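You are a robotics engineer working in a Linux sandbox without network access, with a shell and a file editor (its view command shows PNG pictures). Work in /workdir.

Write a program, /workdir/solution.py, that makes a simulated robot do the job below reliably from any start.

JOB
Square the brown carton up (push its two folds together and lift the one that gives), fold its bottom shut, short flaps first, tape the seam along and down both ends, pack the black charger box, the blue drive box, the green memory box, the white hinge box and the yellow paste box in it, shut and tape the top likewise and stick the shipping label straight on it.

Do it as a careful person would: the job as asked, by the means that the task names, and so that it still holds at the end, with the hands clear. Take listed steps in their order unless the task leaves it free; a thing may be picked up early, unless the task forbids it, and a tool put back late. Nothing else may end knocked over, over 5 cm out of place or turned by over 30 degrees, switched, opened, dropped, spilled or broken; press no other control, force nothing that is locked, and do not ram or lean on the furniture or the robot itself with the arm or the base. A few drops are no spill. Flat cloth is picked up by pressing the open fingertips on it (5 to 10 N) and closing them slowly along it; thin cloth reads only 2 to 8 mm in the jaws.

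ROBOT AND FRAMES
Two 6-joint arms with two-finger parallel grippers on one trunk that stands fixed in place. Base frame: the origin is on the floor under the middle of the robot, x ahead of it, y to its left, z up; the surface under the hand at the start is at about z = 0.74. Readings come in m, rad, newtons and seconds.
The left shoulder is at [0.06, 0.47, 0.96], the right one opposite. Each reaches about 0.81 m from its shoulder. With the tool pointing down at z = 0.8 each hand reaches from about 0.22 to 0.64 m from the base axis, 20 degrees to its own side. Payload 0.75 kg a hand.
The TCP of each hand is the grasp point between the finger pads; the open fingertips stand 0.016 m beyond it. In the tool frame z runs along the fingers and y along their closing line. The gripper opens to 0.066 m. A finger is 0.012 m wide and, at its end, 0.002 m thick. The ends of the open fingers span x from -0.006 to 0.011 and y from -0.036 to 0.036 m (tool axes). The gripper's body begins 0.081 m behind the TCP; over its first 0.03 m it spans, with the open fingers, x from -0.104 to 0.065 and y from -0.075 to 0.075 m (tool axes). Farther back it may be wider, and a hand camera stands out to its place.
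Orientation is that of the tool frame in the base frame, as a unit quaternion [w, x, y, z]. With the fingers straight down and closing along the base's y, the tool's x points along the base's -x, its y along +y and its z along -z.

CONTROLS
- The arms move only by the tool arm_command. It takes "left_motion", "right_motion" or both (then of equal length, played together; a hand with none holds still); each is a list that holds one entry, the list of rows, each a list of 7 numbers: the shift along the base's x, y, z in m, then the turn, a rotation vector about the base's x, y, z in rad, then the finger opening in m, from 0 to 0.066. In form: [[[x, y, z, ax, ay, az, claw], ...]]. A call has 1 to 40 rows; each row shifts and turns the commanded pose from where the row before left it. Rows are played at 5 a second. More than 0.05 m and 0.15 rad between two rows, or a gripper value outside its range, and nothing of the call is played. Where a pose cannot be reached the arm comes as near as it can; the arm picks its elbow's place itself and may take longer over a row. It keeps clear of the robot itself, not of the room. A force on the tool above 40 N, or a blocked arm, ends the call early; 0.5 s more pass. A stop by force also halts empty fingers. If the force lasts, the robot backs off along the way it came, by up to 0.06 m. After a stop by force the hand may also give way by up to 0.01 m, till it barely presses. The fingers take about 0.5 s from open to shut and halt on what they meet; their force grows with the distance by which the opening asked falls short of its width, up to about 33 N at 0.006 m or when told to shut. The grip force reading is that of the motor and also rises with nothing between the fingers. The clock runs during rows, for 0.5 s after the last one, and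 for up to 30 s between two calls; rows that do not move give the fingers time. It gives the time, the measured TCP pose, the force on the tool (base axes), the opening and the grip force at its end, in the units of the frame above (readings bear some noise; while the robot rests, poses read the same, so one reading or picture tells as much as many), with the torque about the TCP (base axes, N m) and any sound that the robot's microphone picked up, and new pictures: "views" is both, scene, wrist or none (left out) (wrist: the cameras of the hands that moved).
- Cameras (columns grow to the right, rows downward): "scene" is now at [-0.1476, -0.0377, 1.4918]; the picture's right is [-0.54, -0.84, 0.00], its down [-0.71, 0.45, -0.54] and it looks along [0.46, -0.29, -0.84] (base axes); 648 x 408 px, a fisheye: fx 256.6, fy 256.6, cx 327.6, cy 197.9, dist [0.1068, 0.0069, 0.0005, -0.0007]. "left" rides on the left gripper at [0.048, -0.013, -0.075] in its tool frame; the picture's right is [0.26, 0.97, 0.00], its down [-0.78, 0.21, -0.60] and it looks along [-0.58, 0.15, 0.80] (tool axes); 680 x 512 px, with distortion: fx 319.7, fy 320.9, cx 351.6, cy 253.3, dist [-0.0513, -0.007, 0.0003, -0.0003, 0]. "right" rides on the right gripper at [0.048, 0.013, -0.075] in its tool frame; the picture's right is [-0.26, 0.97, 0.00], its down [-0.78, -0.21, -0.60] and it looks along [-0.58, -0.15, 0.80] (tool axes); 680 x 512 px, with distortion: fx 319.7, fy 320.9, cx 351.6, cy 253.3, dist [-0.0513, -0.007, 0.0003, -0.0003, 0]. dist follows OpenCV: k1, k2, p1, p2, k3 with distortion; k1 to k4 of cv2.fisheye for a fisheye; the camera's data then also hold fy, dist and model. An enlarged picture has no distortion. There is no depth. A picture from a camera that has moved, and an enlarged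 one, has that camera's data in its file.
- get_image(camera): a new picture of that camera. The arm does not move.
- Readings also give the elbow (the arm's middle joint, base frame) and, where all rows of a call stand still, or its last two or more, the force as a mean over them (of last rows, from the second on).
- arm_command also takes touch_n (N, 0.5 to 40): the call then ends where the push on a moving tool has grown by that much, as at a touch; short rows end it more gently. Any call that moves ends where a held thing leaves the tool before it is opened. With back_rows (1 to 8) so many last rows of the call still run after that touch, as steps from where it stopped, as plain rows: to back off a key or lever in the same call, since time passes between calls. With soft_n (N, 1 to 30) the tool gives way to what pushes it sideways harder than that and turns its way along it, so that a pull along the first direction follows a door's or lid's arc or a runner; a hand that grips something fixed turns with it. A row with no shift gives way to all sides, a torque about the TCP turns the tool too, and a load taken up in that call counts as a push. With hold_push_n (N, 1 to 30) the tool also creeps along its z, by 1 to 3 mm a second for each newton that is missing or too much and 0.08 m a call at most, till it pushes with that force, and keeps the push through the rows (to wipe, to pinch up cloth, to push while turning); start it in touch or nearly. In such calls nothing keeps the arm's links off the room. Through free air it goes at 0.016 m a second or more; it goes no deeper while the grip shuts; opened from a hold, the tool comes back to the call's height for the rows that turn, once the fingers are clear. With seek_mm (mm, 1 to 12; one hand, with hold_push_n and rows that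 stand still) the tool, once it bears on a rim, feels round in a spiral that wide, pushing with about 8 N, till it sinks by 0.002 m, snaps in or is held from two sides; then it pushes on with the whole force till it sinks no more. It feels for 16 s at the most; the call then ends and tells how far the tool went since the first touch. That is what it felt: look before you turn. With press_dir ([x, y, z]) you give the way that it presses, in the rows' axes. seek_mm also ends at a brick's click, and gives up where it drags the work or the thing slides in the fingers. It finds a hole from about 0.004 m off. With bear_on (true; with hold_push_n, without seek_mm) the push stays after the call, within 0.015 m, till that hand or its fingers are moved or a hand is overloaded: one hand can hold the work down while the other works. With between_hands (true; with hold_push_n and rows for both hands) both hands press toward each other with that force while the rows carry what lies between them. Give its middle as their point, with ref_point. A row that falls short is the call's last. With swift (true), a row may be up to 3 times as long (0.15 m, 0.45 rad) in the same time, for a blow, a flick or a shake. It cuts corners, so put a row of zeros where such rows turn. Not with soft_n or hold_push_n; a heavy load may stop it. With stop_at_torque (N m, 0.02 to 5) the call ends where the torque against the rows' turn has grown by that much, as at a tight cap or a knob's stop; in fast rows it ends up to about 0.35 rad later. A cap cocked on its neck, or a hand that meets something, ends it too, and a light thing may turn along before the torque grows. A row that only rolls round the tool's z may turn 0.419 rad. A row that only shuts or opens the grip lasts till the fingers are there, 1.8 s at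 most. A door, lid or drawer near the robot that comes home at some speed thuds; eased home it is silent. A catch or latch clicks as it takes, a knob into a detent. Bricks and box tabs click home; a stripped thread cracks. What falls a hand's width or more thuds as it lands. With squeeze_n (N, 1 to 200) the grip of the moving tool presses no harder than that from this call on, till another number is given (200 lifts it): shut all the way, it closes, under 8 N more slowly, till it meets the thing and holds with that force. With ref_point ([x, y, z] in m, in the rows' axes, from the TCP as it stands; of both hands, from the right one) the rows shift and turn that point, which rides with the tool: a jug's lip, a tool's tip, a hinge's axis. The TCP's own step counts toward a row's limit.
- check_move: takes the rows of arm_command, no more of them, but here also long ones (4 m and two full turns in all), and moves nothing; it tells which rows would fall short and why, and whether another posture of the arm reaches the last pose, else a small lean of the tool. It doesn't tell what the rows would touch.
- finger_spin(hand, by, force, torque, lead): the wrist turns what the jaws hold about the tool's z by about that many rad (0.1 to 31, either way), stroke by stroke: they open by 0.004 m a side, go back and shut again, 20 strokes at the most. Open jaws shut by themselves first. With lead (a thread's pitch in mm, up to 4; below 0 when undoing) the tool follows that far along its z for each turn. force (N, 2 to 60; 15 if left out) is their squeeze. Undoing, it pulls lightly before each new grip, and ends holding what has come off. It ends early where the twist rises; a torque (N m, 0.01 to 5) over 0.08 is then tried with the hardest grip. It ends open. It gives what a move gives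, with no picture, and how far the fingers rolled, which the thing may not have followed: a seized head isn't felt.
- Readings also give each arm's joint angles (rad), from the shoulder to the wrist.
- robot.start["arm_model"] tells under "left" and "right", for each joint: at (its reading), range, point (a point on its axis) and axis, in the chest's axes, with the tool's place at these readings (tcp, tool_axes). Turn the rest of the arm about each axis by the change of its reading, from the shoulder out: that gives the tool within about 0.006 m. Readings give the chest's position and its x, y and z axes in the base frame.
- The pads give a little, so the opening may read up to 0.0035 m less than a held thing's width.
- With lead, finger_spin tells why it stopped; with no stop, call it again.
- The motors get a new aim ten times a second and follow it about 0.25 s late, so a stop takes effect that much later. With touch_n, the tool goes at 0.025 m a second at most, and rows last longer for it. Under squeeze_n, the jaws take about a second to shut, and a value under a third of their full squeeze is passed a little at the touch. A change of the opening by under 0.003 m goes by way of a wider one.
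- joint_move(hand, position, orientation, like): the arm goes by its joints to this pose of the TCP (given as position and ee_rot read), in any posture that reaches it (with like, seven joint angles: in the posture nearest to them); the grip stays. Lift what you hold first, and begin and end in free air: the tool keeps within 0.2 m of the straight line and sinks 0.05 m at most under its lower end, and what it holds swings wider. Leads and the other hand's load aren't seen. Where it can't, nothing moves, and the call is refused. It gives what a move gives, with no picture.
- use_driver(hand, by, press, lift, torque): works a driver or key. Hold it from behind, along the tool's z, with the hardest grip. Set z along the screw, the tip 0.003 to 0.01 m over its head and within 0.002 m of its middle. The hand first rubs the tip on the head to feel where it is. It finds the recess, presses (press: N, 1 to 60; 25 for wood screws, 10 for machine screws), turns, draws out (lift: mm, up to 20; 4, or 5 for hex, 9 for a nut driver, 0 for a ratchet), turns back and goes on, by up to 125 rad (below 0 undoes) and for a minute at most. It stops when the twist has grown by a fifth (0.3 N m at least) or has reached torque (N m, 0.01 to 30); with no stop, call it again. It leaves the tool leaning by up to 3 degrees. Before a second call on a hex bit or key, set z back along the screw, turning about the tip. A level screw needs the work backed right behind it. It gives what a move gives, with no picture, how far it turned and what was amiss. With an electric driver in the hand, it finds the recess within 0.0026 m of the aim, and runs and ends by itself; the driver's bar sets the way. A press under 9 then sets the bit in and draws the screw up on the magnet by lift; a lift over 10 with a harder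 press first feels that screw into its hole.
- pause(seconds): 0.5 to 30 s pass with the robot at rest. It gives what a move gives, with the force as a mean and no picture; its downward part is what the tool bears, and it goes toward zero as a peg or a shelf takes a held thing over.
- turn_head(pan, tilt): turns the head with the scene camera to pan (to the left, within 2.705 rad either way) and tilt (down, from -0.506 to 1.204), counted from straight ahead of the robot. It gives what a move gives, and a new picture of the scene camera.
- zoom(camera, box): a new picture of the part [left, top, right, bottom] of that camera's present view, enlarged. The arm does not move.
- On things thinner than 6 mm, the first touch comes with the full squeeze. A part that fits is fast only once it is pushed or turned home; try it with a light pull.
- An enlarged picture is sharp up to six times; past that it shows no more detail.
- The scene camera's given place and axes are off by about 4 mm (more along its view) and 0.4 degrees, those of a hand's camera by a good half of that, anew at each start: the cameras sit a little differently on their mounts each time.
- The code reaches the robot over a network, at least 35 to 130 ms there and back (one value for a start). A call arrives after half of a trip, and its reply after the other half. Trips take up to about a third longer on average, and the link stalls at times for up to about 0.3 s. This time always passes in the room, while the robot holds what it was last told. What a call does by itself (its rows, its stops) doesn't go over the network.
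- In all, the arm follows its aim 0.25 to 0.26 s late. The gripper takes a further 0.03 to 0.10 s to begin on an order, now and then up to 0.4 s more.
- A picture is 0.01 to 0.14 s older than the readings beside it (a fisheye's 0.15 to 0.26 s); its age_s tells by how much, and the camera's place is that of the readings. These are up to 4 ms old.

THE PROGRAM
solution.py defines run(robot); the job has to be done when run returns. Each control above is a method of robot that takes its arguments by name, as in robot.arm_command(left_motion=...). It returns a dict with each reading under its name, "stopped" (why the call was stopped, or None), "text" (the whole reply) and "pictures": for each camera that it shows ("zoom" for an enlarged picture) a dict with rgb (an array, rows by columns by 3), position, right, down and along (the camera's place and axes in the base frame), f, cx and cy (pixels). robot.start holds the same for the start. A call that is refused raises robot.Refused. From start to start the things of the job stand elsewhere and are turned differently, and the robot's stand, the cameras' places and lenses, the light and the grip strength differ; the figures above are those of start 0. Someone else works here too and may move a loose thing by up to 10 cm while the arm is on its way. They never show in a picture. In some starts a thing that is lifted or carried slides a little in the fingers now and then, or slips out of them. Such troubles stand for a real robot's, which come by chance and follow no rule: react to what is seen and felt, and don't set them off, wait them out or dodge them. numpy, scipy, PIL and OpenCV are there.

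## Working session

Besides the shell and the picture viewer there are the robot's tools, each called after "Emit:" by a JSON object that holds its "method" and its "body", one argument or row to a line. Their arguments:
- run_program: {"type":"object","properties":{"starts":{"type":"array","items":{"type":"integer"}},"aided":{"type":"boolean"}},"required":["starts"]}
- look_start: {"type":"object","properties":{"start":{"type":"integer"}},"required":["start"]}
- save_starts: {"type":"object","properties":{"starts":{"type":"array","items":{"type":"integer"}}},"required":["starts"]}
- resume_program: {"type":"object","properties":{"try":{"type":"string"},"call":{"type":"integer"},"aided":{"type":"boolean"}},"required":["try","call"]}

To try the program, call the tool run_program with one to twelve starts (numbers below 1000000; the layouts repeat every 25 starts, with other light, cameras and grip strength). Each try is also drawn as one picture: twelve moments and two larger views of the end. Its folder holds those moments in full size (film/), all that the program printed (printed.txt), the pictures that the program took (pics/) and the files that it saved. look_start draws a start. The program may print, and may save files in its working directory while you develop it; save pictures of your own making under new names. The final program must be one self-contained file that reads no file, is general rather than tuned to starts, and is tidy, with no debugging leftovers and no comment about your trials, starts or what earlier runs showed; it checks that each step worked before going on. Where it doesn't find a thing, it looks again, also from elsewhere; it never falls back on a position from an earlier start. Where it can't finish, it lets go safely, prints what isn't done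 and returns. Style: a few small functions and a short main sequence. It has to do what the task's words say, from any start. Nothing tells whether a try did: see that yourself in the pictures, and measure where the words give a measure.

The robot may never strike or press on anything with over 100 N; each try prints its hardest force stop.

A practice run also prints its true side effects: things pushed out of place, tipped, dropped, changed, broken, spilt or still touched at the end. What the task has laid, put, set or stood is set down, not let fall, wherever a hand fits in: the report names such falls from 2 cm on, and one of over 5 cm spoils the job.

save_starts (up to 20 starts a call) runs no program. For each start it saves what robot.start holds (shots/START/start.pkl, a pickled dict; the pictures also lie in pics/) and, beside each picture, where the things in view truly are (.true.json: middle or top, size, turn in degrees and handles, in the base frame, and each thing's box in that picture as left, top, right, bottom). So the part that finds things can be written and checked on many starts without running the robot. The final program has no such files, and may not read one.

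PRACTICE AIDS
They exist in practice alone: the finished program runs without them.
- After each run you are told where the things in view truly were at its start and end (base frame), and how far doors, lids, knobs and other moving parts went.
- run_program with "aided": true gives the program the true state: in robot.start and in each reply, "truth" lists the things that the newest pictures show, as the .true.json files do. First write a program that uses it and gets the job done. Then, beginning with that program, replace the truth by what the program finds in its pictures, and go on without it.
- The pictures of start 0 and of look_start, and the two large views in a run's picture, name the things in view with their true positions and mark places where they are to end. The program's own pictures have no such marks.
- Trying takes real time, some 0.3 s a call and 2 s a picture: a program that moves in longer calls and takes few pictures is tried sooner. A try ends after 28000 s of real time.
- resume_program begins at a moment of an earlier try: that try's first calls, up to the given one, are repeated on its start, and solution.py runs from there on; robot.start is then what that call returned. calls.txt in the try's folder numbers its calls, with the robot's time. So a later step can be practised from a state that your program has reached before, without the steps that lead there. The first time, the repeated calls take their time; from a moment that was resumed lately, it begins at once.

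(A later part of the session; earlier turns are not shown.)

```bash
cd /workdir; cat src/20_robot.py
```

```text
# ---------------------------------------------------------------- arms and cameras

JOINTS = [0, 1, 3, 4, 5, 6]
UPPER_ARM, FOREARM, HAND = np.array([0.0595, 0, 0.3]), 0.3, 0.2
LINK_MASSES = (0.8, 0.6, 0.9)
# Spread of an arm's errors: joint offsets, sag of shoulder and elbow, its mount, two links' lengths, the camera's seat.
ARM_ERRORS = np.r_[np.array([1, 0.5, 0.5, 3, 3, 3, 0.08, 0.08, 0.25]) * DEG, 0.01, 0.003, 0.003, 0.25 * DEG, 0.25 * DEG,
                   0.0007, 0.0007, [0.0025] * 3, [0.25 * DEG] * 3]
AS_READ = 0 * ARM_ERRORS
HEAD_ERRORS = np.r_[0.003, 0.003, 0.005, [0.35 * DEG] * 3]
# How far a joint gives per N m, and how far friction holds it back, idle and per N m.
GIVE = np.array([14.5, 3.0, 2.7, 11.0, 8.0, 25.0]) / 1000
DRAG = np.array([[4.2, 2.0, 5.8, 1.8, 1.2, 4.5], [0.0, 1.5, 0.6, 0.0, 0.0, 0.0]]) / 1000
# Points on the gripper's rail, its two cameras, its motor and one finger, in the tool frame.
GRIPPER = np.vstack([lattice([-0.033, -0.077, -0.098], [0.028, 0.077, -0.078], (3, 7, 2)),
                     lattice([0.042, -0.024, -0.094], [0.063, 0.024, -0.074], (2, 3, 2)),
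                     [[x, y, z] for y in (-0.027, 0, 0.027) for x, z in
                      ((-0.108, -0.097), (-0.117, -0.119), (-0.075, -0.139), (-0.07, -0.112), (-0.042, -0.132))],
                     lattice([-0.028, -0.03, -0.19], [0.028, 0.03, -0.135], (2, 3, 3))])
FINGER = np.vstack([lattice([-w, 0, z], [w, t, z], (2, 2, 1)) for w, t, z in
                    ((0.006, 0.002, TIP), (0.011, 0.007, 0), (0.017, 0.013, -0.02), (0.022, 0.017, -0.034), (0.027, 0.021, -0.048),
                     (0.03, 0.024, -0.063))])

FINGER_SHADE = np.vstack([FINGER[:-4] + [0.004, -0.002, 0.001], FINGER[:-4] * 1.2, block([0, 0.013, -0.062], [0.032, 0.017, 0])])
GRAIN = 0.0015
TABLE_GRID = np.stack(np.meshgrid(np.arange(0.19, 0.95, GRAIN), np.arange(-0.85, 0.75, GRAIN), TABLE, indexing="ij"), -1)[:, :, 0]

Aim = collections.namedtuple("Aim", "pose opening push", defaults=(None, None, None))
Sweep = collections.namedtuple("Sweep", "score points")


class Plan(collections.namedtuple("Plan", "score arm choice run postures opening")):
    """A run of one arm; its score is 1 with ample room and below 0 if it cannot be done."""

    @property
    def points(self):
        return np.vstack(self.arm.outline(self.postures, self.opening))


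class Arm:
    """One arm's kinematics, its calibration and what it was last told."""

    def __init__(self, name, start):
        model = start["arm_model"][name]
        self.name = name
        self.side = 1 if name == "left" else -1
        self.limits = np.array(model["range"])[JOINTS].T
        self.shoulder = np.array(model["point"][1]) + start["chest position"]
        self.errors = AS_READ
        self.read(start)
        self.seat = inverse(self.reading) @ View(start["pictures"][name]).told
        self.carry()
        self.opening, self.push = OPEN, np.zeros(3)
        self.command, self.goal, self.plan, self.trend = self.reading, self.pose, self.joints, np.zeros(6)

    def read(self, reply):
        w, x, y, z = reply[self.name + "_ee_rot"]
        self.reading = pose(reply[self.name + "_position"], Rotation.from_quat([x, y, z, w]).as_matrix())
        self.joints = self.solve(self.reading, np.array(reply[self.name + "_joint angles"])[JOINTS])[0]
        self.width = reply[self.name + "_width"]
        self.force = np.array(reply[self.name + "_force"])

    def carry(self, points=np.zeros((0, 3)), up=0 * Z, weight=0.0, middle=0 * Z, contact=TIP * Z):
        """Note what the hand holds, in the tool frame: its outline, its upper side, its weight and where it bears on the work."""
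        self.carried, self.up, self.load, self.contact = points, up, (weight, middle), contact

    @property
    def holds(self):
        """Whether the fingers are held apart by a load."""
        return len(self.carried) > 0 and self.width > self.opening + 0.003

    def build(self, errors):
        """The shoulder's frame, the upper arm and the forearm's length."""
        return pose(self.shoulder + errors[9:12], turn([*errors[12:14], 0])), UPPER_ARM + errors[14] * Z, FOREARM + errors[15]

    def chain(self, joints, errors=AS_READ):
        """Tool pose, and each joint's point and axis, at these angles."""
        roll = -self.side * Z
        own_axes = np.array([roll, Y, Y, roll, Y, roll])
        turns = turn(own_axes * joints[..., None])
        mount, upper_arm, forearm = self.build(errors)
        rotation, point, points, axes = mount[:3, :3], mount[:3, 3] + 0 * joints[..., :3], [], []
        for k, link in enumerate((0 * Z, upper_arm, forearm * Z, 0 * Z, 0 * Z, HAND * Z)):
            rotation = rotation @ turns[..., k, :, :]
            points.append(point)
            axes.append(rotation @ own_axes[k])
            point = point + rotation @ link
        return pose(point, rotation), np.stack(points, -2), np.stack(axes, -2)

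    def solve(self, target, near, errors=AS_READ):
        """The joint angles for a tool pose that are nearest to the given ones, and how much reach is to spare."""
        mount, upper_arm, forearm = self.build(errors)
        target = inverse(mount) @ target
        wrist = place(target, -HAND * Z)
        reach, swing = np.linalg.norm(wrist, axis=-1), bearing(wrist)
        upper, offset = np.linalg.norm(upper_arm), np.arctan2(upper_arm[0], upper_arm[2])
        bend = np.arccos(np.clip((reach ** 2 - upper ** 2 - forearm ** 2) / (2 * upper * forearm), -1, 1))
        lean = np.arccos(wrist[..., 2] / reach) - np.arctan2(forearm * np.sin(bend), upper + forearm * np.cos(bend))
        rest = turn(-Y * (lean + bend)[..., None]) @ turn(-Z * swing[..., None]) @ target[..., :3, :3]
        joints = np.stack([-self.side * swing, lean - offset, bend + offset, -self.side * bearing(rest[..., 2]),
                           np.arccos(np.clip(rest[..., 2, 2], -1, 1)),
                           -self.side * np.arctan2(rest[..., 2, 1], -rest[..., 2, 0])], -1)
        one, other = wrap(joints - near), wrap(flipped(joints) - near)
        return near + np.where((one ** 2 - other ** 2).sum(-1, keepdims=True) < 0, one, other), upper + forearm - reach

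    def weight(self, joints):
        """The torque of the arm's own weight on each joint."""
        tool, points, axes = self.chain(joints)
        centres = [points[..., 1:3, :].mean(-2), points[..., 2:4, :].mean(-2), place(tool, -0.11 * Z)]
        return sum(-9.81 * mass * np.cross(axes, centre[..., None, :] - points)[..., 2] * (np.arange(6) <= last)
                   for mass, centre, last in zip(LINK_MASSES, centres, (1, 2, 5)))

    def twist(self, joints, errors):
        """How far each joint truly stands from its reading."""
        sag = (self.weight(joints) - [0, 6, 3, 0, 0, 0]) * [0, errors[6], errors[7], 0, 0, 0]
        return errors[:6] + sag + joints * [0, errors[8], 0, 0, 0, 0]

    def true_pose(self, joints, errors=None):
        errors = self.errors if errors is None else errors
        return self.chain(joints + self.twist(joints, errors), errors)[0]

    @property
    def pose(self):
        return self.true_pose(self.joints)

    def faces(self, point):
        """Whether the hand's camera is near a point and turned to it."""
        local = place(inverse(self.pose @ self.seat), point)
        return np.linalg.norm(local) < min(0.45, local[2] / np.cos(42 * DEG))

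    def camera_pose(self, view, errors):
        return self.true_pose(view.joints, errors) @ view.seat @ pose(errors[16:19], turn(errors[19:]))

    def posture(self, target, near):
        """The joint readings with which the tool truly is at the target, and how much reach is to spare."""
        actual, spare = self.solve(target, near + self.errors[:6], self.errors)
        return actual - self.twist(actual - self.errors[:6], self.errors), spare

    def follow(self, runs, onward):
        """The postures along runs of poses, for each way to begin them, and each one's least margin in rad."""
        first = wrap(self.posture(runs[:, 0], self.plan)[0])
        postures, margin = [first[None] if onward else np.array([first, wrap(flipped(first))])], np.inf
        for targets in runs.swapaxes(0, 1):
            joints, spare = self.posture(targets, postures[-1])
            inside = np.minimum(joints - self.limits[0], self.limits[1] - joints).min(-1)
            steady = 0.8 - np.abs(joints - postures[-1]).max(-1)
            bent = joints[..., 4] * np.sign(postures[0][..., 4]) - 0.1
            margin = np.minimum(margin, np.min([inside, 15 * spare - 0.05 + 0 * inside, steady, bent], axis=0))
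            postures.append(joints)
        return np.stack(postures[1:], -2), margin

    def outline(self, joints, opening):
        """Points along the links, on the gripper's body, and on the fingers and their load."""
        tool, points, _ = self.chain(joints + self.errors[:6], self.errors)
        links = np.concatenate([np.linspace(points[..., 1, :], points[..., 2, :], 6, axis=-2)[..., 2:, :],
                                np.linspace(points[..., 2, :], points[..., 3, :], 9, axis=-2)[..., 1:, :]], -2)
        finger = FINGER + opening / 2 * Y
        ends = place(tool, np.vstack([finger, finger * [1, -1, 1], self.carried]))
        return links.reshape(-1, 3), place(tool, GRIPPER).reshape(-1, 3), ends.reshape(-1, 3)

    def shades(self):
        """Sets of points that span what the fingers, their load, the gripper's body and the links hide."""
        links, body, _ = self.outline(self.joints, self.width)
        fingers = [place(self.pose, (FINGER_SHADE + self.width / 2 * Y) * [1, side, 1]) for side in (1, -1)]
        return fingers + [place(self.pose, np.vstack([self.carried, TIP * Z])), body] + [block(link, 0.035) for link in links]

    def row(self, aim):
        """The next row toward an aim, allowing for calibration, sag, friction and the wanted push."""
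        joints, _ = self.posture(aim.pose, self.plan)
        self.trend = np.clip(self.trend + (joints - self.plan) / 0.002, -1, 1)
        tool, points, axes = self.chain(joints)
        torque = self.weight(joints)
        for force, point in ((-self.load[0] * Z, self.load[1]), (-aim.push, self.contact)):
            torque += (axes * np.cross(place(tool, point) - points, force)).sum(1)
        lead = self.trend * (DRAG[0] + DRAG[1] * np.abs(torque)) - GIVE * torque
        step = gap(self.command, self.chain(joints + lead)[0])
        step /= max(1, np.linalg.norm(step[:3]) / 0.049, np.linalg.norm(step[3:]) / 0.148)
        self.command, self.plan = nudged(self.command, step), joints
        self.goal, self.opening, self.push = aim
        return np.r_[step, np.clip(aim.opening, 0, OPEN)].tolist()


def flipped(joints):
    """The other posture of the wrist that gives the same tool pose."""
    return joints * [1, 1, 1, 1, -1, 1] + [0, 0, 0, np.pi, 0, np.pi]


def as_aim(target):
    return target if isinstance(target, Aim) else Aim(target)


def densified(runs):
    """Runs of poses with so many put between that no step is long."""
    steps = gap(runs[:, :-1], runs[:, 1:])
    lengths = np.maximum(np.linalg.norm(steps[..., :3], axis=-1) / 0.04, np.linalg.norm(steps[..., 3:], axis=-1) / 0.2)
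    between = [nudged(runs[:, k], steps[:, k] * share) for k, length in enumerate(lengths.max(0))
               for share in np.linspace(0, 1, int(length) + 2)[1:]]
    return np.stack([runs[:, 0]] + between, 1)


def thinned(aims, begin):
    """Those of a path's aims that lie about a row apart."""
    kept = []
    for aim, following in zip(aims, aims[1:]):
        step = gap(kept[-1].pose if kept else begin, following.pose)
        if np.linalg.norm(step[:3]) > 0.048 or np.linalg.norm(step[3:]) > 0.144:
            kept.append(aim)
    return kept + aims[-1:]


def displaced(plan, change):
    """The plan with its run moved along with the thing that it works on."""
    return plan._replace(run=[aim._replace(pose=change @ aim.pose) for aim in plan.run])


def sound(plans, enough=0.12):
    return all(plan.score > enough for plan in plans)


def best_option(options, plans_for, patience=150):
    """The option whose worst plan is best, after that plan's score. The longer the search, the less is enough."""
    best, effort = (0, None), 0
    for option in options:
        worst = np.inf
        for plan in plans_for(option):
            worst, effort = min(worst, plan.score), effort + isinstance(plan, Plan)
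            if worst <= best[0]:
                break
        best = max(best, (worst, option), key=lambda entry: entry[0])
        if best[0] > 0.3 * (1 - effort / patience):
            break
    return best


class Rig:
    """The robot, moved and read in true coordinates, and the solids that it knows of."""

    def __init__(self, robot):
        self.robot = robot
        self.left, self.right = (Arm(name, robot.start) for name in HANDS)
        self.arms = (self.left, self.right)
        self.head_errors = np.zeros(6)
        self.balance = collections.defaultdict(float)
        self.heard = ""
        self.world = {"table": Solid(pose([0.6, 0, TABLE - 0.05]), [0.5, 1.5, 0.05]),
                      "trunk": Solid(pose([-0.1, 0, 0.6]), [0.275, 0.65, 0.24]),
                      "mast": Solid(pose([-0.25, 0, 1.2]), [0.12, 0.12, 0.5])}

    def other(self, arm):
        return self.right if arm is self.left else self.left

    def call(self, control, **arguments):
        try:
            reply = getattr(self.robot, control)(**arguments)
        except self.robot.Refused as refusal:
            raise Failed(f"the robot refused a call ({refusal})") from None
        self.heard += "".join(line for line in reply["text"].splitlines() if line.startswith("heard"))
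        if "left_position" in reply:
            for arm in self.arms:
                arm.read(reply)
        return reply

    def move(self, paths, speed=0.2, spin=0.6, rest=1, gently=False, **options):
        """Play {arm: [pose or Aim, ...]} together; gently, each stage ends at a creep."""
        tracks = {arm: [Aim(arm.goal, arm.opening, arm.push)] for arm in paths}
        for stage in zip(*paths.values()):
            begins = [track[-1] for track in tracks.values()]
            ends = [Aim(*(old if new is None else new for old, new in zip(begin, as_aim(end)))) for begin, end in zip(begins, stage)]
            gaps = [gap(begin.pose, end.pose) for begin, end in zip(begins, ends)]
            seconds = max(max(np.linalg.norm(g[:3]) / speed, np.linalg.norm(g[3:]) / spin,
                              np.linalg.norm(end.push - begin.push) / 15) for g, begin, end in zip(gaps, begins, ends))
            count = max(1, int(np.ceil(5 * seconds - 0.05)))
            shares = np.arange(1, count + 1) / count
            if gently:
                creep = 1 - np.array([0.01, 0.006, 0.0035, 0.0015, 0]) / max(0.012, *(np.linalg.norm(g[:3]) for g in gaps))
                shares = np.r_[shares[shares < creep[0]], creep]
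            for track, begin, end, g in zip(tracks.values(), begins, ends, gaps):
                track += [Aim(nudged(begin.pose, g * s), *(a + (b - a) * s for a, b in zip(begin[1:], end[1:]))) for s in shares]
        tracks = {arm: track[1:] + track[-1:] * rest for arm, track in tracks.items()}
        total = len(next(iter(tracks.values())))
        for part in np.array_split(np.arange(total), -(-total // 40)):
            motions = {arm.name + "_motion": [[arm.row(track[k]) for k in part]] for arm, track in tracks.items()}
            self.check(self.call("arm_command", **motions, **options), paths)

    def check(self, reply, arms):
        """Go on only if a move ran to its end."""
        reason = reply["stopped"] or "out of reach" * ("out of reach" in reply["text"])
        if reason:
            for arm in arms:
                self.sync(arm)
            raise (Slipped if "left the tool" in reason else Failed)(f"a move was cut short ({reason})")

    def hop(self, arm, joints):
        """Send the arm to a posture by its joints; the robot's commanded pose is then the one kept here."""
        arm.command, arm.plan, arm.trend = arm.chain(joints)[0], joints, np.zeros(6)
        arm.row(Aim(arm.true_pose(joints), arm.opening, np.zeros(3)))
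        x, y, z, w = Rotation.from_matrix(arm.command[:3, :3]).as_quat()
        return self.call("joint_move", hand=arm.name, position=arm.command[:3, 3].tolist(), orientation=[w, x, y, z],
                         like=np.insert(joints, 2, 0).tolist())

    def sync(self, arm):
        """Tell the arm to stay where it is."""
        self.hop(arm, arm.joints)

    def grip(self, arm, opening, squeeze=200):
        self.move({arm: [Aim(opening=opening)]}, rest=3 if squeeze > 40 else 7, squeeze_n=squeeze)

    @contextlib.contextmanager
    def supposing(self, changes):
        """Plan for a while as if these solids were in the world; None takes one out."""
        kept = self.world
        self.world = {name: solid for name, solid in {**kept, **changes}.items() if solid}
        try:
            yield
        finally:
            self.world = kept

    def room(self, points, ignore=()):
        """How far each point is from the nearest solid."""
        return np.min([solid.distance(points) for name, solid in self.world.items() if name not in ignore], axis=0)

    def sweep(self, points):
        """How much room the carton has where it takes up these points."""
        points = np.reshape(points, (-1, 3))
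        return Sweep(self.room(points, ("table", "carton")).min() / 0.03, points)

    def clearance(self, arm, postures, opening, touch=(), beside=None):
        """How far the arm keeps from the other arm and from all solids, but for those that its fingers may touch."""
        other = self.other(arm)
        links, body, ends = arm.outline(postures, opening)
        theirs = other.outline(*((beside.postures, beside.opening) if beside else (other.plan, other.opening)))
        gaps = [self.room(links).min() - 0.04, self.room(body).min(), self.room(ends, touch).min()]
        for points, radius in ((theirs[0], 0.045), (np.vstack(theirs[1:]), 0.008)):
            tree = spatial.cKDTree(points)
            gaps += [tree.query(mine, distance_upper_bound=0.14)[0].min() - radius - own
                     for mine, own in ((links, 0.04), (np.vstack([body, ends]), 0))]
        return min(gaps)

    def plan(self, arm, make, opening, touch=(), beside=None, onward=False, **choices):
        """Of the runs that make gives for all choices, each listed best first, the one with the most to spare."""
        ranks = list(itertools.product(*(range(len(values)) for values in choices.values())))
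        picks = [{name: values[k] for (name, values), k in zip(choices.items(), rank)} for rank in ranks]
        runs = [[as_aim(target) for target in make(**pick)] for pick in picks]
        poses = np.array([[arm.goal] * onward + [aim.pose for aim in run if aim.pose is not None] for run in runs])
        postures, margins = arm.follow(densified(poses), onward)
        cost = 0.05 * np.array([sum(rank) for rank in ranks]) + 0.04 * np.abs(postures[:, :, 0] - arm.plan).max(-1)
        merit = lambda spare, cost: np.where(spare < 0, spare - cost / 100, np.minimum(spare, 1) / (1 + cost))
        hopes, best = merit(margins / 0.25, cost), Plan(-np.inf, *[None] * 5)
        for wrist, k in zip(*np.unravel_index(np.argsort(-hopes, axis=None), hopes.shape)):
            if hopes[wrist, k] <= best.score or hopes[wrist, k] < 0 and best.arm:
                break
            spare = min(margins[wrist, k] / 0.25, self.clearance(arm, postures[wrist, k], opening, touch, beside) / 0.025)
            if merit(spare, cost[wrist, k]) > best.score:
                best = Plan(float(merit(spare, cost[wrist, k])), arm, picks[k], runs[k], postures[wrist, k], opening)
        note("plan", make.__qualname__, arm.name, best.score, best.choice)
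        return best

    def find_way(self, arm, goal, opening):
        """Postures that lead to the goal clear of everything, by way of one or two others if need be, and overturn no load."""
        chance, best = np.random.default_rng(0), (-np.inf, None)
        clear = lambda postures: self.clearance(arm, np.array(postures), max(opening, arm.opening))
        upright = lambda postures: (arm.true_pose(np.array(postures))[:, 2, :3] @ arm.up).min()
        wanted, lowest = min(0.025, clear([arm.plan, goal]) - 0.003), min(0.65, upright([arm.plan, goal])) - 0.15
        for trial in range(400):
            shares = np.sort(chance.random(0 if trial == 0 else 1 + trial % 2))
            spread = min(1, 0.15 + trial / 100) * np.array([0.5, 0.4, 0.4, 0.6, 0.5, 0.5])
            stops = [np.clip(arm.plan + (goal - arm.plan) * share + spread * (chance.normal(size=6) - [0, 1, 0, 0, 0, 0]),
                             arm.limits[0] + 0.1, arm.limits[1] - 0.1) for share in shares]
            if stops and (upright(stops) < lowest or clear(stops) < 0.03):
                continue
            way = np.vstack([np.linspace(a, b, 2 + int(np.abs(b - a).max() / 0.08))[1:]
                             for a, b in zip([arm.plan] + stops, stops + [goal])])
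            best = max(best, (clear(way) - 0.05 * max(0, lowest - upright(way)), way), key=lambda entry: entry[0])
            if best[0] >= wanted:
                break
        note("way", arm.name, trial, best[0], wanted)
        if best[0] < wanted - 0.015:
            raise Failed(f"the {arm.name} arm finds no clear way")
        return best[1]

    def travel(self, arm, goal, opening):
        """Bring the arm through free air to a posture; rows of poses cannot take it through a straight wrist."""
        way = self.find_way(arm, goal, opening)
        straight = np.abs(way[:, 4]) < 0.2
        straight[1:] |= straight[:-1]
        straight[0] = False
        for part in np.split(np.arange(len(way)), np.flatnonzero(np.diff(straight)) + 1):
            if straight[part[0]]:
                for joints in way[part[::-6][::-1]]:
                    self.check(self.hop(arm, joints), [arm])
            else:
                aims = [Aim(target, opening) for target in arm.true_pose(way[part])]
                self.move({arm: thinned(aims, arm.goal)}, speed=0.24, spin=0.72, rest=2)

    def enter(self, *plans):
        """Bring the arms to where their plans begin."""
        for plan in plans:
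            if plan.score < 0:
                raise Failed(f"the {plan.arm.name} arm cannot get at its work")
        for plan in plans:
            opening = plan.arm.opening if len(plan.arm.carried) else plan.opening
            if np.abs(plan.postures[0] - plan.arm.plan).max() > 0.002 or opening != plan.arm.opening:
                self.travel(plan.arm, plan.postures[0], opening)

    def play(self, plans, part, **options):
        """Play a slice of the plans' runs together."""
        self.move({plan.arm: plan.run[part] for plan in plans}, **options)

    def look(self, arm):
        """A picture of a hand's camera, at its true pose."""
        view = View(self.call("get_image", camera=arm.name)["pictures"][arm.name])
        view.arm, view.joints, view.seat = arm, arm.joints, inverse(arm.reading) @ view.told
        view.pose, view.balance = arm.camera_pose(view, arm.errors), self.balance[arm.name]
        view.blind = arm.shades()[:3] + [points for points in self.other(arm).shades() if view.shows(points, -300).all()]
        return view

    def turn_head(self, pan, tilt):
        self.overview = View(self.call("turn_head", pan=pan, tilt=tilt)["pictures"]["scene"])
        return self.overview

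    def survey(self, points):
        """An enlarged picture of the head's camera that holds these points, at its true pose."""
        pixels = self.overview.pixels(points).reshape(-1, 2)
        middle, half = (pixels.max(0) + pixels.min(0)) / 2, np.ptp(pixels, axis=0).max() / 2
        size = np.array(self.overview.rgb.shape[1::-1])
        box = np.r_[np.maximum(middle - half, 0), np.minimum(middle + half, size)]
        view = View(self.call("zoom", camera="scene", box=[int(v) for v in box])["pictures"]["zoom"])
        view.arm = None
        view.pose, view.balance = view.told @ pose(self.head_errors[:3], turn(self.head_errors[3:])), self.balance["head"]
        view.blind = [block([0.14, 0, 0.82], [0.034, 0.61, 0.016])] + self.left.shades() + self.right.shades()
        return view

    def panorama(self):
        """The whole table as the head would see it if it looked straight down."""
        tiles = [self.survey(block([x, y, TABLE], [0.19, 0.21, 0])) for x in (0.76, 0.4) for y in (-0.65, 0.55, -0.25, 0.15)]
        eye, focal = tiles[0].eye, (tiles[0].eye[2] - TABLE) / GRAIN
        view = View(dict(rgb=np.zeros(TABLE_GRID.shape, np.uint8), f=focal, position=eye, right=Y, down=X, along=-Z,
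                         **dict(zip(("cy", "cx"), (eye - TABLE_GRID[0, 0]) / GRAIN))))
        for tile in tiles:
            shown = tile.shows(TABLE_GRID)
            view.rgb[shown] = tile.sample(TABLE_GRID)[shown]
        view.arm, view.balance, view.blind = None, tile.balance, tile.blind
        return view
```

```bash
cd /workdir; cat src/40_things.py src/50_finding.py
```

```text
# ---------------------------------------------------------------- the things of the job

CARD, FLAP, AJAR = 0.0035, 0.091, 0.058
LENGTH, BREADTH, DEPTH = 0.24, 0.18, 0.101
BODY = np.array([BREADTH / 2 + CARD, LENGTH / 2 + CARD, DEPTH / 2])
FLAT = 88
BOXES = {"blue drive box": (0.105, 0.052, 0.022), "green memory box": (0.095, 0.042, 0.019),
         "black charger box": (0.1, 0.055, 0.036), "white hinge box": (0.085, 0.05, 0.028),
         "yellow paste box": (0.11, 0.032, 0.022)}
# The label's half size, the feeder's with the label's free end, and where on the feeder the label lies.
LABEL, FEEDER, LABEL_SEAT = np.array([0.06, 0.0455, 0.0003]), np.array([0.071, 0.06, 0.0375]), np.array([-0.011, 0, 0.0375])
# The tape gun as it lies on its side, x from handle to roller: the middles and sizes of its parts.
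ROLLER, ROLLER_RADIUS = np.array([0.141, -0.0495, 0.027]), 0.0128
ROLL, ROLL_RADIUS = np.array([0.039, 0.009, 0.027]), 0.054
HANDLE, HANDLE_HALF = np.array([-0.088, -0.016, 0.027]), np.array([0.065, 0.01, 0.016])
GUN_WEIGHT = 4.5
GUN_OUTLINE = np.vstack([ring(middle + side * 0.027 * Z, radius, count) for side in (-1, 1) for middle, radius, count in
                         ((ROLL, ROLL_RADIUS, 12), (ROLLER, ROLLER_RADIUS, 6))]
                        + [lattice(HANDLE - HANDLE_HALF, HANDLE + HANDLE_HALF, (5, 2, 2))])


def new_box(name):
    half = np.array(BOXES[name]) / 2
    return Solid(pose((TABLE + half[2]) * Z), half, Look([(Solid(pose(), half), name.split()[0])], 0.01))


def new_feeder():
    parts = [(Solid(pose(LABEL_SEAT), LABEL), "white"), (Solid(pose([0.016, 0, -0.001]), [0.054, 0.059, 0.036]), "black")]
    return Solid(pose((TABLE + FEEDER[2]) * Z), FEEDER, Look(parts, 0.014))


@dataclasses.dataclass
class Carton:
    """The carton: the frame under its middle (y along it, to the left), how often it has been tumbled, how high its upper
    flaps stand, by how many degrees its end walls lean to the right while it lies, and whether its inside counts as room."""

    frame: np.ndarray
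    tumbles: int = 0
    flaps: float = FLAP
    lean: float = 0.0
    short_flaps_in: bool = False
    hollow: bool = False

    def but(self, **changes):
        return dataclasses.replace(self, **changes)

    @property
    def middle(self):
        """The level frame at its middle; the first tumble brings the bottom up, the third the top."""
        return shifted(self.frame, (BODY[0], BODY[2] + FLAP, BODY[0], BODY[2] + CARD)[self.tumbles] * Z)

    @property
    def body(self):
        """The frame at its middle, with z toward its bottom."""
        return self.middle @ pose(0 * Z, turn((self.tumbles - 1) * np.pi / 2 * Y))

    @property
    def lid(self):
        """The level frame between the hinges of the upper long flaps."""
        return shifted(self.middle, BODY[2] * Z)

    @property
    def ends(self):
        """How far the bottom flaps and the top flaps stand out."""
        return ((FLAP, FLAP), (self.flaps, FLAP), (CARD, FLAP), (CARD, self.flaps))[self.tumbles]

    @property
    def sway(self):
        """How far the leaning end walls take the upper wall from its place, in the body's frame."""
        return BREADTH * (heading(-self.lean * DEG) - X)

    @property
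    def solid(self):
        bottom, top = self.ends
        return Solid(self.body @ pose((self.sway + (bottom - top) * Z) / 2), BODY + (self.sway * [1, -1, 1] + (bottom + top) * Z) / 2)

    @property
    def corners(self):
        return self.solid.corners

    @property
    def hinges(self):
        """The middles of the four folds between its walls, in the body's frame."""
        return np.array([[-BREADTH / 2, side * LENGTH / 2, 0] + upper * (BREADTH * X + self.sway)
                         for upper, side in ((0, 1), (0, -1), (1, -1), (1, 1))])

    @property
    def skin(self):
        """Points all over its walls and standing flaps, in the body's frame."""
        rim = np.linspace(self.hinges, np.roll(self.hinges, -1, 0), 8).reshape(-1, 1, 3)
        return (rim + np.linspace(-BODY[2] - self.ends[1], BODY[2] + self.ends[0], 8)[:, None] * Z).reshape(-1, 3)

    def wall(self, number):
        """A wall in the carton's frame, with its x outward; the odd ones are the end walls."""
        begin, end = self.hinges[[number, (number + 1) % 4]]
        frame = inverse(self.frame) @ self.body @ level(*(begin + end) / 2, bearing(end - begin) - np.pi / 2)
        return Solid(frame @ pose(CARD / 2 * X), [CARD / 2, np.linalg.norm(end - begin) / 2 + CARD / 2, DEPTH / 2 - number % 2 * CARD])

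    def flap(self, number, way, fold):
        """A wall's bottom flap (way 1) or top flap (way -1), folded by an angle."""
        wall = self.wall(number)
        hinge = wall.frame @ pose([-CARD / 2, 0, way * wall.half[2]], turn(-way * fold * Y))
        return Solid(hinge @ pose([CARD / 2, 0, way * FLAP / 2]), [CARD / 2, wall.half[1] - 0.006, FLAP / 2])

    @property
    def look(self):
        """Walls and flaps; flaps that stand ajar only hide."""
        parts = [(self.wall(number), "brown") for number in range(4)]
        for number, (way, out) in itertools.product(range(4), zip((1, -1), self.ends)):
            out = CARD if number % 2 and self.short_flaps_in and way == 2 - self.tumbles else out
            parts.append((self.flap(number, way, np.arccos((out - CARD) / (FLAP - CARD))), None if CARD < out < FLAP else "brown"))
        return Look(parts, 0.022)

    def distance(self, points):
        if self.hollow:
            local = place(inverse(self.lid), points)
            sideways = (np.abs(local[..., :2]) - BODY[:2] + CARD).max(-1)
            return np.hypot(sideways, np.maximum(local[..., 2] - FLAP + 0.025, 0))
        return self.solid.distance(points)


class Gun:
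    """The tape gun where it lies."""

    look = Look([(Disc(ROLL + 0.024 * Z, 0.0355), "red"), (Disc(ROLL + 0.024 * Z, ROLL_RADIUS), "orange"),
                 (Disc(ROLLER + 0.027 * Z, 0.0122), "black"), (Solid(pose(HANDLE), HANDLE_HALF - 0.001), "red")], 0.013)
    frame, home, returned = pose(TABLE * Z), pose(), True

    @property
    def at_home(self):
        astray = gap(self.home, self.frame)
        return np.linalg.norm(astray[:3]) < 0.025 and abs(astray[5]) < 22 * DEG

    @property
    def corners(self):
        return place(self.frame, GUN_OUTLINE)

    def distance(self, points):
        local = place(inverse(self.frame), points)
        rounds = [np.maximum(np.linalg.norm((local - middle)[..., :2], axis=-1) - radius, local[..., 2] - 0.06)
                  for middle, radius in ((ROLL, ROLL_RADIUS), (ROLLER - [0.015, -0.008, 0], 0.03))]
        return np.min(rounds + [Solid(pose(HANDLE), HANDLE_HALF).distance(local)], axis=0)


class Clutter:
    """Whatever else stands on the table, from a map of its heights on every sixth point of the table's grid."""

    def __init__(self, heights):
        self.cell = 6 * GRAIN
        free = heights[..., None] <= np.arange(50) * self.cell
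        self.room = (ndimage.distance_transform_edt(free) - 0.5).astype(np.float32) * self.cell

    def distance(self, points):
        cells = np.moveaxis((points - TABLE_GRID[0, 0]) / self.cell, -1, 0)
        return ndimage.map_coordinates(self.room, cells, order=1, mode="nearest")


# ---------------------------------------------------------------- finding things

def spots_round(middle, reach):
    """Points on a fine grid in a level disc."""
    spots = lattice(middle - [reach, reach, 0], middle + [reach, reach, 0], [int(reach / 0.0035)] * 2 + [1])
    return spots[np.linalg.norm(spots - middle, axis=1) < reach]


def sure(seen):
    return seen.share > 0.3 and seen.score > 0.04


def bare_table(view):
    """Where the panorama shows wood or card, shiny patches included, and where it shows something else."""
    brown = tinted(view.tones, *TINTS["brown"]) > 0.5
    smooth = np.linalg.norm(np.gradient(view.tones, axis=(0, 1)), axis=(0, 3)) < 0.04
    patches, count = ndimage.label(smooth)
    wood = brown | smooth & (ndimage.mean(brown, patches, np.arange(count + 1)) > 0.6)[patches]
    other = ndimage.binary_opening(~wood & np.isfinite(view.tones[..., 0]), np.ones((7, 7)))
    other = ndimage.binary_fill_holes(np.pad(other, ((0, 1), (0, 0)), constant_values=True))[:-1]
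    return wood & ~other, other


def stands_free(view, box, frame):
    """How much bare table shows round a box."""
    rim = place(frame, lattice(-box.half - [0.012, 0.012, 0], box.half + [0.012, 0.012, 0], (12, 8, 1)))
    bare = tinted(tones_of(view, rim[~Solid(frame, box.half + 0.004).hides(view.eye, rim)]), *TINTS["brown"])
    return np.nansum(bare) / (np.isfinite(bare).sum() + 1)


def scan_for(rig, view, name, thing, tint, mark, middle, reach, yaw):
    """Find a thing in the panorama, at those spots round a middle that have its colour at a mark."""
    spots, wood = spots_round(np.r_[middle[:2], thing.frame[2, 3]], reach), bare_table(view)[0]
    near = lambda found, size: view.sample(spots[None] + mark, cv2.blur(np.float32(found), (int(size / GRAIN),) * 2))[0]
    likely = (near(tinted(view.tones, *TINTS[tint]) > 0.5, 0.06) > 0.08) & (near(wood, 0.12) > 0.15)
    worth = lambda seen: seen.score * (stands_free(view, thing, seen.frame) ** 2 if name in BOXES else 1)
    best = max(thing.look.search([view], spots[likely], (-yaw, yaw), 10 if name in BOXES else 4) if likely.any() else [], key=worth, default=None)
    note("scan", name, best and best.score, best and best.share)
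    thing.frame, rig.world[name] = best.frame if best else shifted(thing.frame, middle * [1, 1, 0]), thing
    return bool(best) and sure(best)


def map_clutter(rig, view):
    """Note the table's edges, the wall on its right, and all on it that is neither bare wood nor a thing of the job.

    What hides the table to its far end is a board that leans back; all else is low."""
    wood, other, grid = (part[::6, ::6] for part in (*bare_table(view), TABLE_GRID))
    right = np.argmax(wood[:45].mean(0) > 0.25)
    front = np.argmax(wood[:, right:90].mean(1) > 0.15)
    other[:front + 2], other[:, :right + 4] = False, False
    behind = np.logical_and.accumulate(~wood[::-1])[::-1]
    rig.zone = np.array([grid[front, right, :2], [0.75, 0.6]])
    rig.world["clutter"] = Clutter(np.maximum(0.035 * other, 6 * GRAIN * np.tan(62 * DEG) * np.cumsum(behind & other, 0)))
    rig.world["wall"] = Solid(pose([0.5, grid[0, right, 1] - 0.61, 1]), [1, 0.5, 1])


def scan(rig):
    """Find the flat carton, and round it all else that the job needs."""
    view, carton = rig.panorama(), Carton(pose(TABLE * Z), lean=FLAT)
    doubtful = [] if scan_for(rig, view, "carton", carton, "brown", 0 * Z, np.array([0.41, -0.15, 0]), 0.24, 0.7) else ["carton"]
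    middle = carton.frame[:3, 3]
    wanted = [("label feeder", new_feeder(), "white", LABEL_SEAT, middle + 0.2 * Y, 0.35, 1.1),
              ("tape gun", Gun(), "red", ROLL + 0.024 * Z, middle - 0.4 * Y, 0.25, 0.9)]
    wanted += [(name, new_box(name), name.split()[0], BOXES[name][2] / 2 * Z, middle, 0.47, np.pi / 2)
               for name in sorted(BOXES, key=lambda name: name.startswith(("black", "white")))]
    for name, thing, *hints in wanted:
        doubtful += [] if scan_for(rig, view, name, thing, *hints) else [name]
        view.hide(thing.corners)
    map_clutter(rig, view)
    for name in doubtful:
        locate(rig, name)


def screened(rig, view, thing):
    """A picture with those things of the job blanked out that stand nearer to its camera than this one."""
    distance = lambda thing: np.linalg.norm((thing.corners.mean(0) - view.eye)[:2])
    for name in ("carton", "label feeder", "tape gun", *BOXES):
        other = rig.world.get(name, thing)
        if distance(other) < distance(thing) and view.shows(other.corners, -900).all():
            view.hide(other.corners)
    return view


def plan_lookout(rig, arm, point, swings):
    """The hand's camera looks at a point from a way off."""
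    def run(swing, tilt, distance):
        toward = heading(bearing(point - arm.shoulder) + swing * DEG)
        axes = slanted(tilt, toward, np.cross(Z, toward))
        return [pose(point - axes @ place(arm.seat, [0, -0.15 * distance, distance]), axes)]

    return rig.plan(arm, run, OPEN, swing=swings, tilt=(-10, 10, -25, 25), distance=(0.26, 0.32, 0.38))


def glance(rig, plan):
    """A picture from where a plan begins; the arm then goes back."""
    before = plan.arm.plan, plan.arm.opening
    rig.enter(plan)
    view = rig.look(plan.arm)
    rig.travel(plan.arm, *before)
    return view


def outlooks(rig, thing, hands):
    """More and more pictures of a thing: of these hands, of the head and other hands, and then from elsewhere."""
    middle, corners = thing.corners.mean(0), thing.corners
    views = [screened(rig, rig.look(arm), thing) for arm in hands if arm.faces(middle)]
    if views:
        yield views
    views += [screened(rig, rig.look(arm), thing) for arm in rig.arms if arm not in hands and arm.faces(middle)]
    views += [screened(rig, rig.survey(np.vstack([corners, block(middle, [0.14, 0.14, 0])])), thing)]
    yield views
    for swings, arm in itertools.product(((0, 25, -25), (60, 45), (-60, -45)), rig.arms):
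        plan = plan_lookout(rig, arm, middle, swings)
        if sound([plan]) and not len(arm.carried) and not arm.push.any():
            views.append(screened(rig, glance(rig, plan), thing))
            yield views


def sight(views, thing, swing):
    """The best sighting of a thing where it was, or else round about and turned by up to a swing."""
    look, yaw = thing.look, bearing(thing.frame[:3, 0])
    best = look.settle(views, thing.frame)
    if best.share > 0.45:
        return best
    return max(best, *look.search(views, spots_round(thing.frame[:3, 3], 0.13), (yaw - swing, yaw + swing)), key=lambda seen: seen.score)


def locate(rig, name, hands=()):
    """Look for a thing, note where it is, and give the change of its frame."""
    thing = rig.world[name]
    for views in outlooks(rig, thing, hands):
        best = sight(views, thing, np.pi / 2 if name in BOXES else 0.6)
        witness(rig, name, best, views)
        if sure(best) and (best.share > 0.45 or not all(view.arm for view in views)):
            change, thing.frame = best.frame @ inverse(thing.frame), best.frame
            return change
    raise Failed(f"the {name} is not to be seen")


def lose(rig, arm, name, thing, hold):
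    """Note that a thing, which the hand had at this pose in the thing's frame, lies on the table under it."""
    held = arm.pose @ inverse(hold)
    thing.frame = level(*held[:2, 3], thing.frame[2, 3], bearing(held[:3, 0]))
    rig.world[name] = thing
    arm.carry()


def approach(rig, name, plans, close=True):
    """Bring the hands to a thing and look at it again, with their own cameras first if close; fit the plans to where it is."""
    corners = rig.world[name].corners
    rig.enter(*plans)
    change = locate(rig, name, [plan.arm for plan in plans] * close)
    if np.linalg.norm(place(change, corners) - corners, axis=1).max() > 0.015:
        raise Failed(f"the {name} is no longer where it was")
    return [displaced(plan, change) for plan in plans]


def find_carton(rig, expected, former):
    """Note whether the carton is as expected, or else as it was before."""
    views = [screened(rig, rig.survey(np.vstack([expected.corners, former.corners])), expected)]
    seen = expected.look.settle(views, expected.frame)
    rig.world["carton"] = expected
    witness(rig, "carton", seen, views)
    if seen.share < 0.45:
        sightings = [(sight(views, carton, 0.6), carton) for carton in (expected, former)]
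        seen, rig.world["carton"] = max(sightings, key=lambda pair: pair[0].share)
    rig.world["carton"].frame = seen.frame
    if not sure(seen):
        locate(rig, "carton")
    return rig.world["carton"] is expected


def find_lean(rig, carton):
    """Note whether the lying carton stands square, leans or is flat, and where it is."""
    views = [screened(rig, rig.survey(np.vstack([carton.but(lean=lean).corners for lean in (-30, FLAT)])), carton)]

    def leaning(lean):
        shape = carton.but(lean=lean)
        shape.frame = shape.look.fit(views, carton.frame, [0.005, 0.016, 0, 0, 0, 0.05]).frame
        return sight(views, shape, 0.3), lean

    best = leaning(0)
    if best[0].share < 0.45:
        best = max(best, *map(leaning, (20, 40, 60, FLAT)), key=lambda pair: pair[0].score)
    carton.frame, carton.lean = best[0].frame, best[1]
    witness(rig, "carton", best[0], views)


def find_folds(rig, carton, numbers):
    """By how many degrees the upper flaps of these walls are folded."""
    way, views = 2 - carton.tumbles, [rig.survey(carton.but(flaps=FLAP).corners)]
    long_fold = np.arccos((carton.flaps - CARD) / (FLAP - CARD))

    def share(number, fold):
        flap = carton.flap(number, way, fold * DEG)
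        others = [carton.wall(k) for k in range(4)] + [carton.flap(k, way, long_fold) for k in (0, 2) if k != number]
        off_hinge = lambda pairs: pairs[way * place(inverse(flap.frame), pairs[:, 0])[:, 2] > -0.025]
        return Look([(flap, "brown")] + [(other, None) for other in others], 0.008, off_hinge).judge(views, carton.frame, 0.003).share

    folds = [max(range(0, 101, 5), key=functools.partial(share, number)) for number in numbers]
    note("folds", folds, angles(rig))
    return folds


def find_hold(rig, play):
    """Note how the gun sits in the hand: it can turn on the pads, twist between them by some play, and hardly shift."""
    arm = rig.right
    views = [rig.survey(block(place(arm.pose @ inverse(GUN_HOLD), ROLL), 0.11))]
    views[0].blind = rig.left.shades()
    gun = lambda raised: arm.pose @ pose(0 * Z, turn([0, raised, -play / 2])) @ inverse(GUN_HOLD)
    best = Gun.look.fit(views, gun(play / 4), [0.0015, 0.0007, 0.0015, 0.5 * DEG, play / 2, play], 0.004, GUN_HOLD)
    if not sure(best):
        loose = [Gun.look.fit(views, gun(raised * DEG), [0.006, 0.001, 0.006, DEG, 4 * DEG, 4 * DEG], 0.002, GUN_HOLD)
                 for raised in (0, 12, 24, 34, 42)]
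        best = max([best, *filter(sure, loose)], key=lambda seen: seen.score)
    witness(rig, "held gun", best, views)
    if np.linalg.norm(gap(gun(0), best.frame)[3:]) > 16 * DEG:
        raise Failed("the tape gun has turned in the fingers")
    if best.share > 0.22:
        take_hold(arm, inverse(best.frame) @ arm.pose)
```

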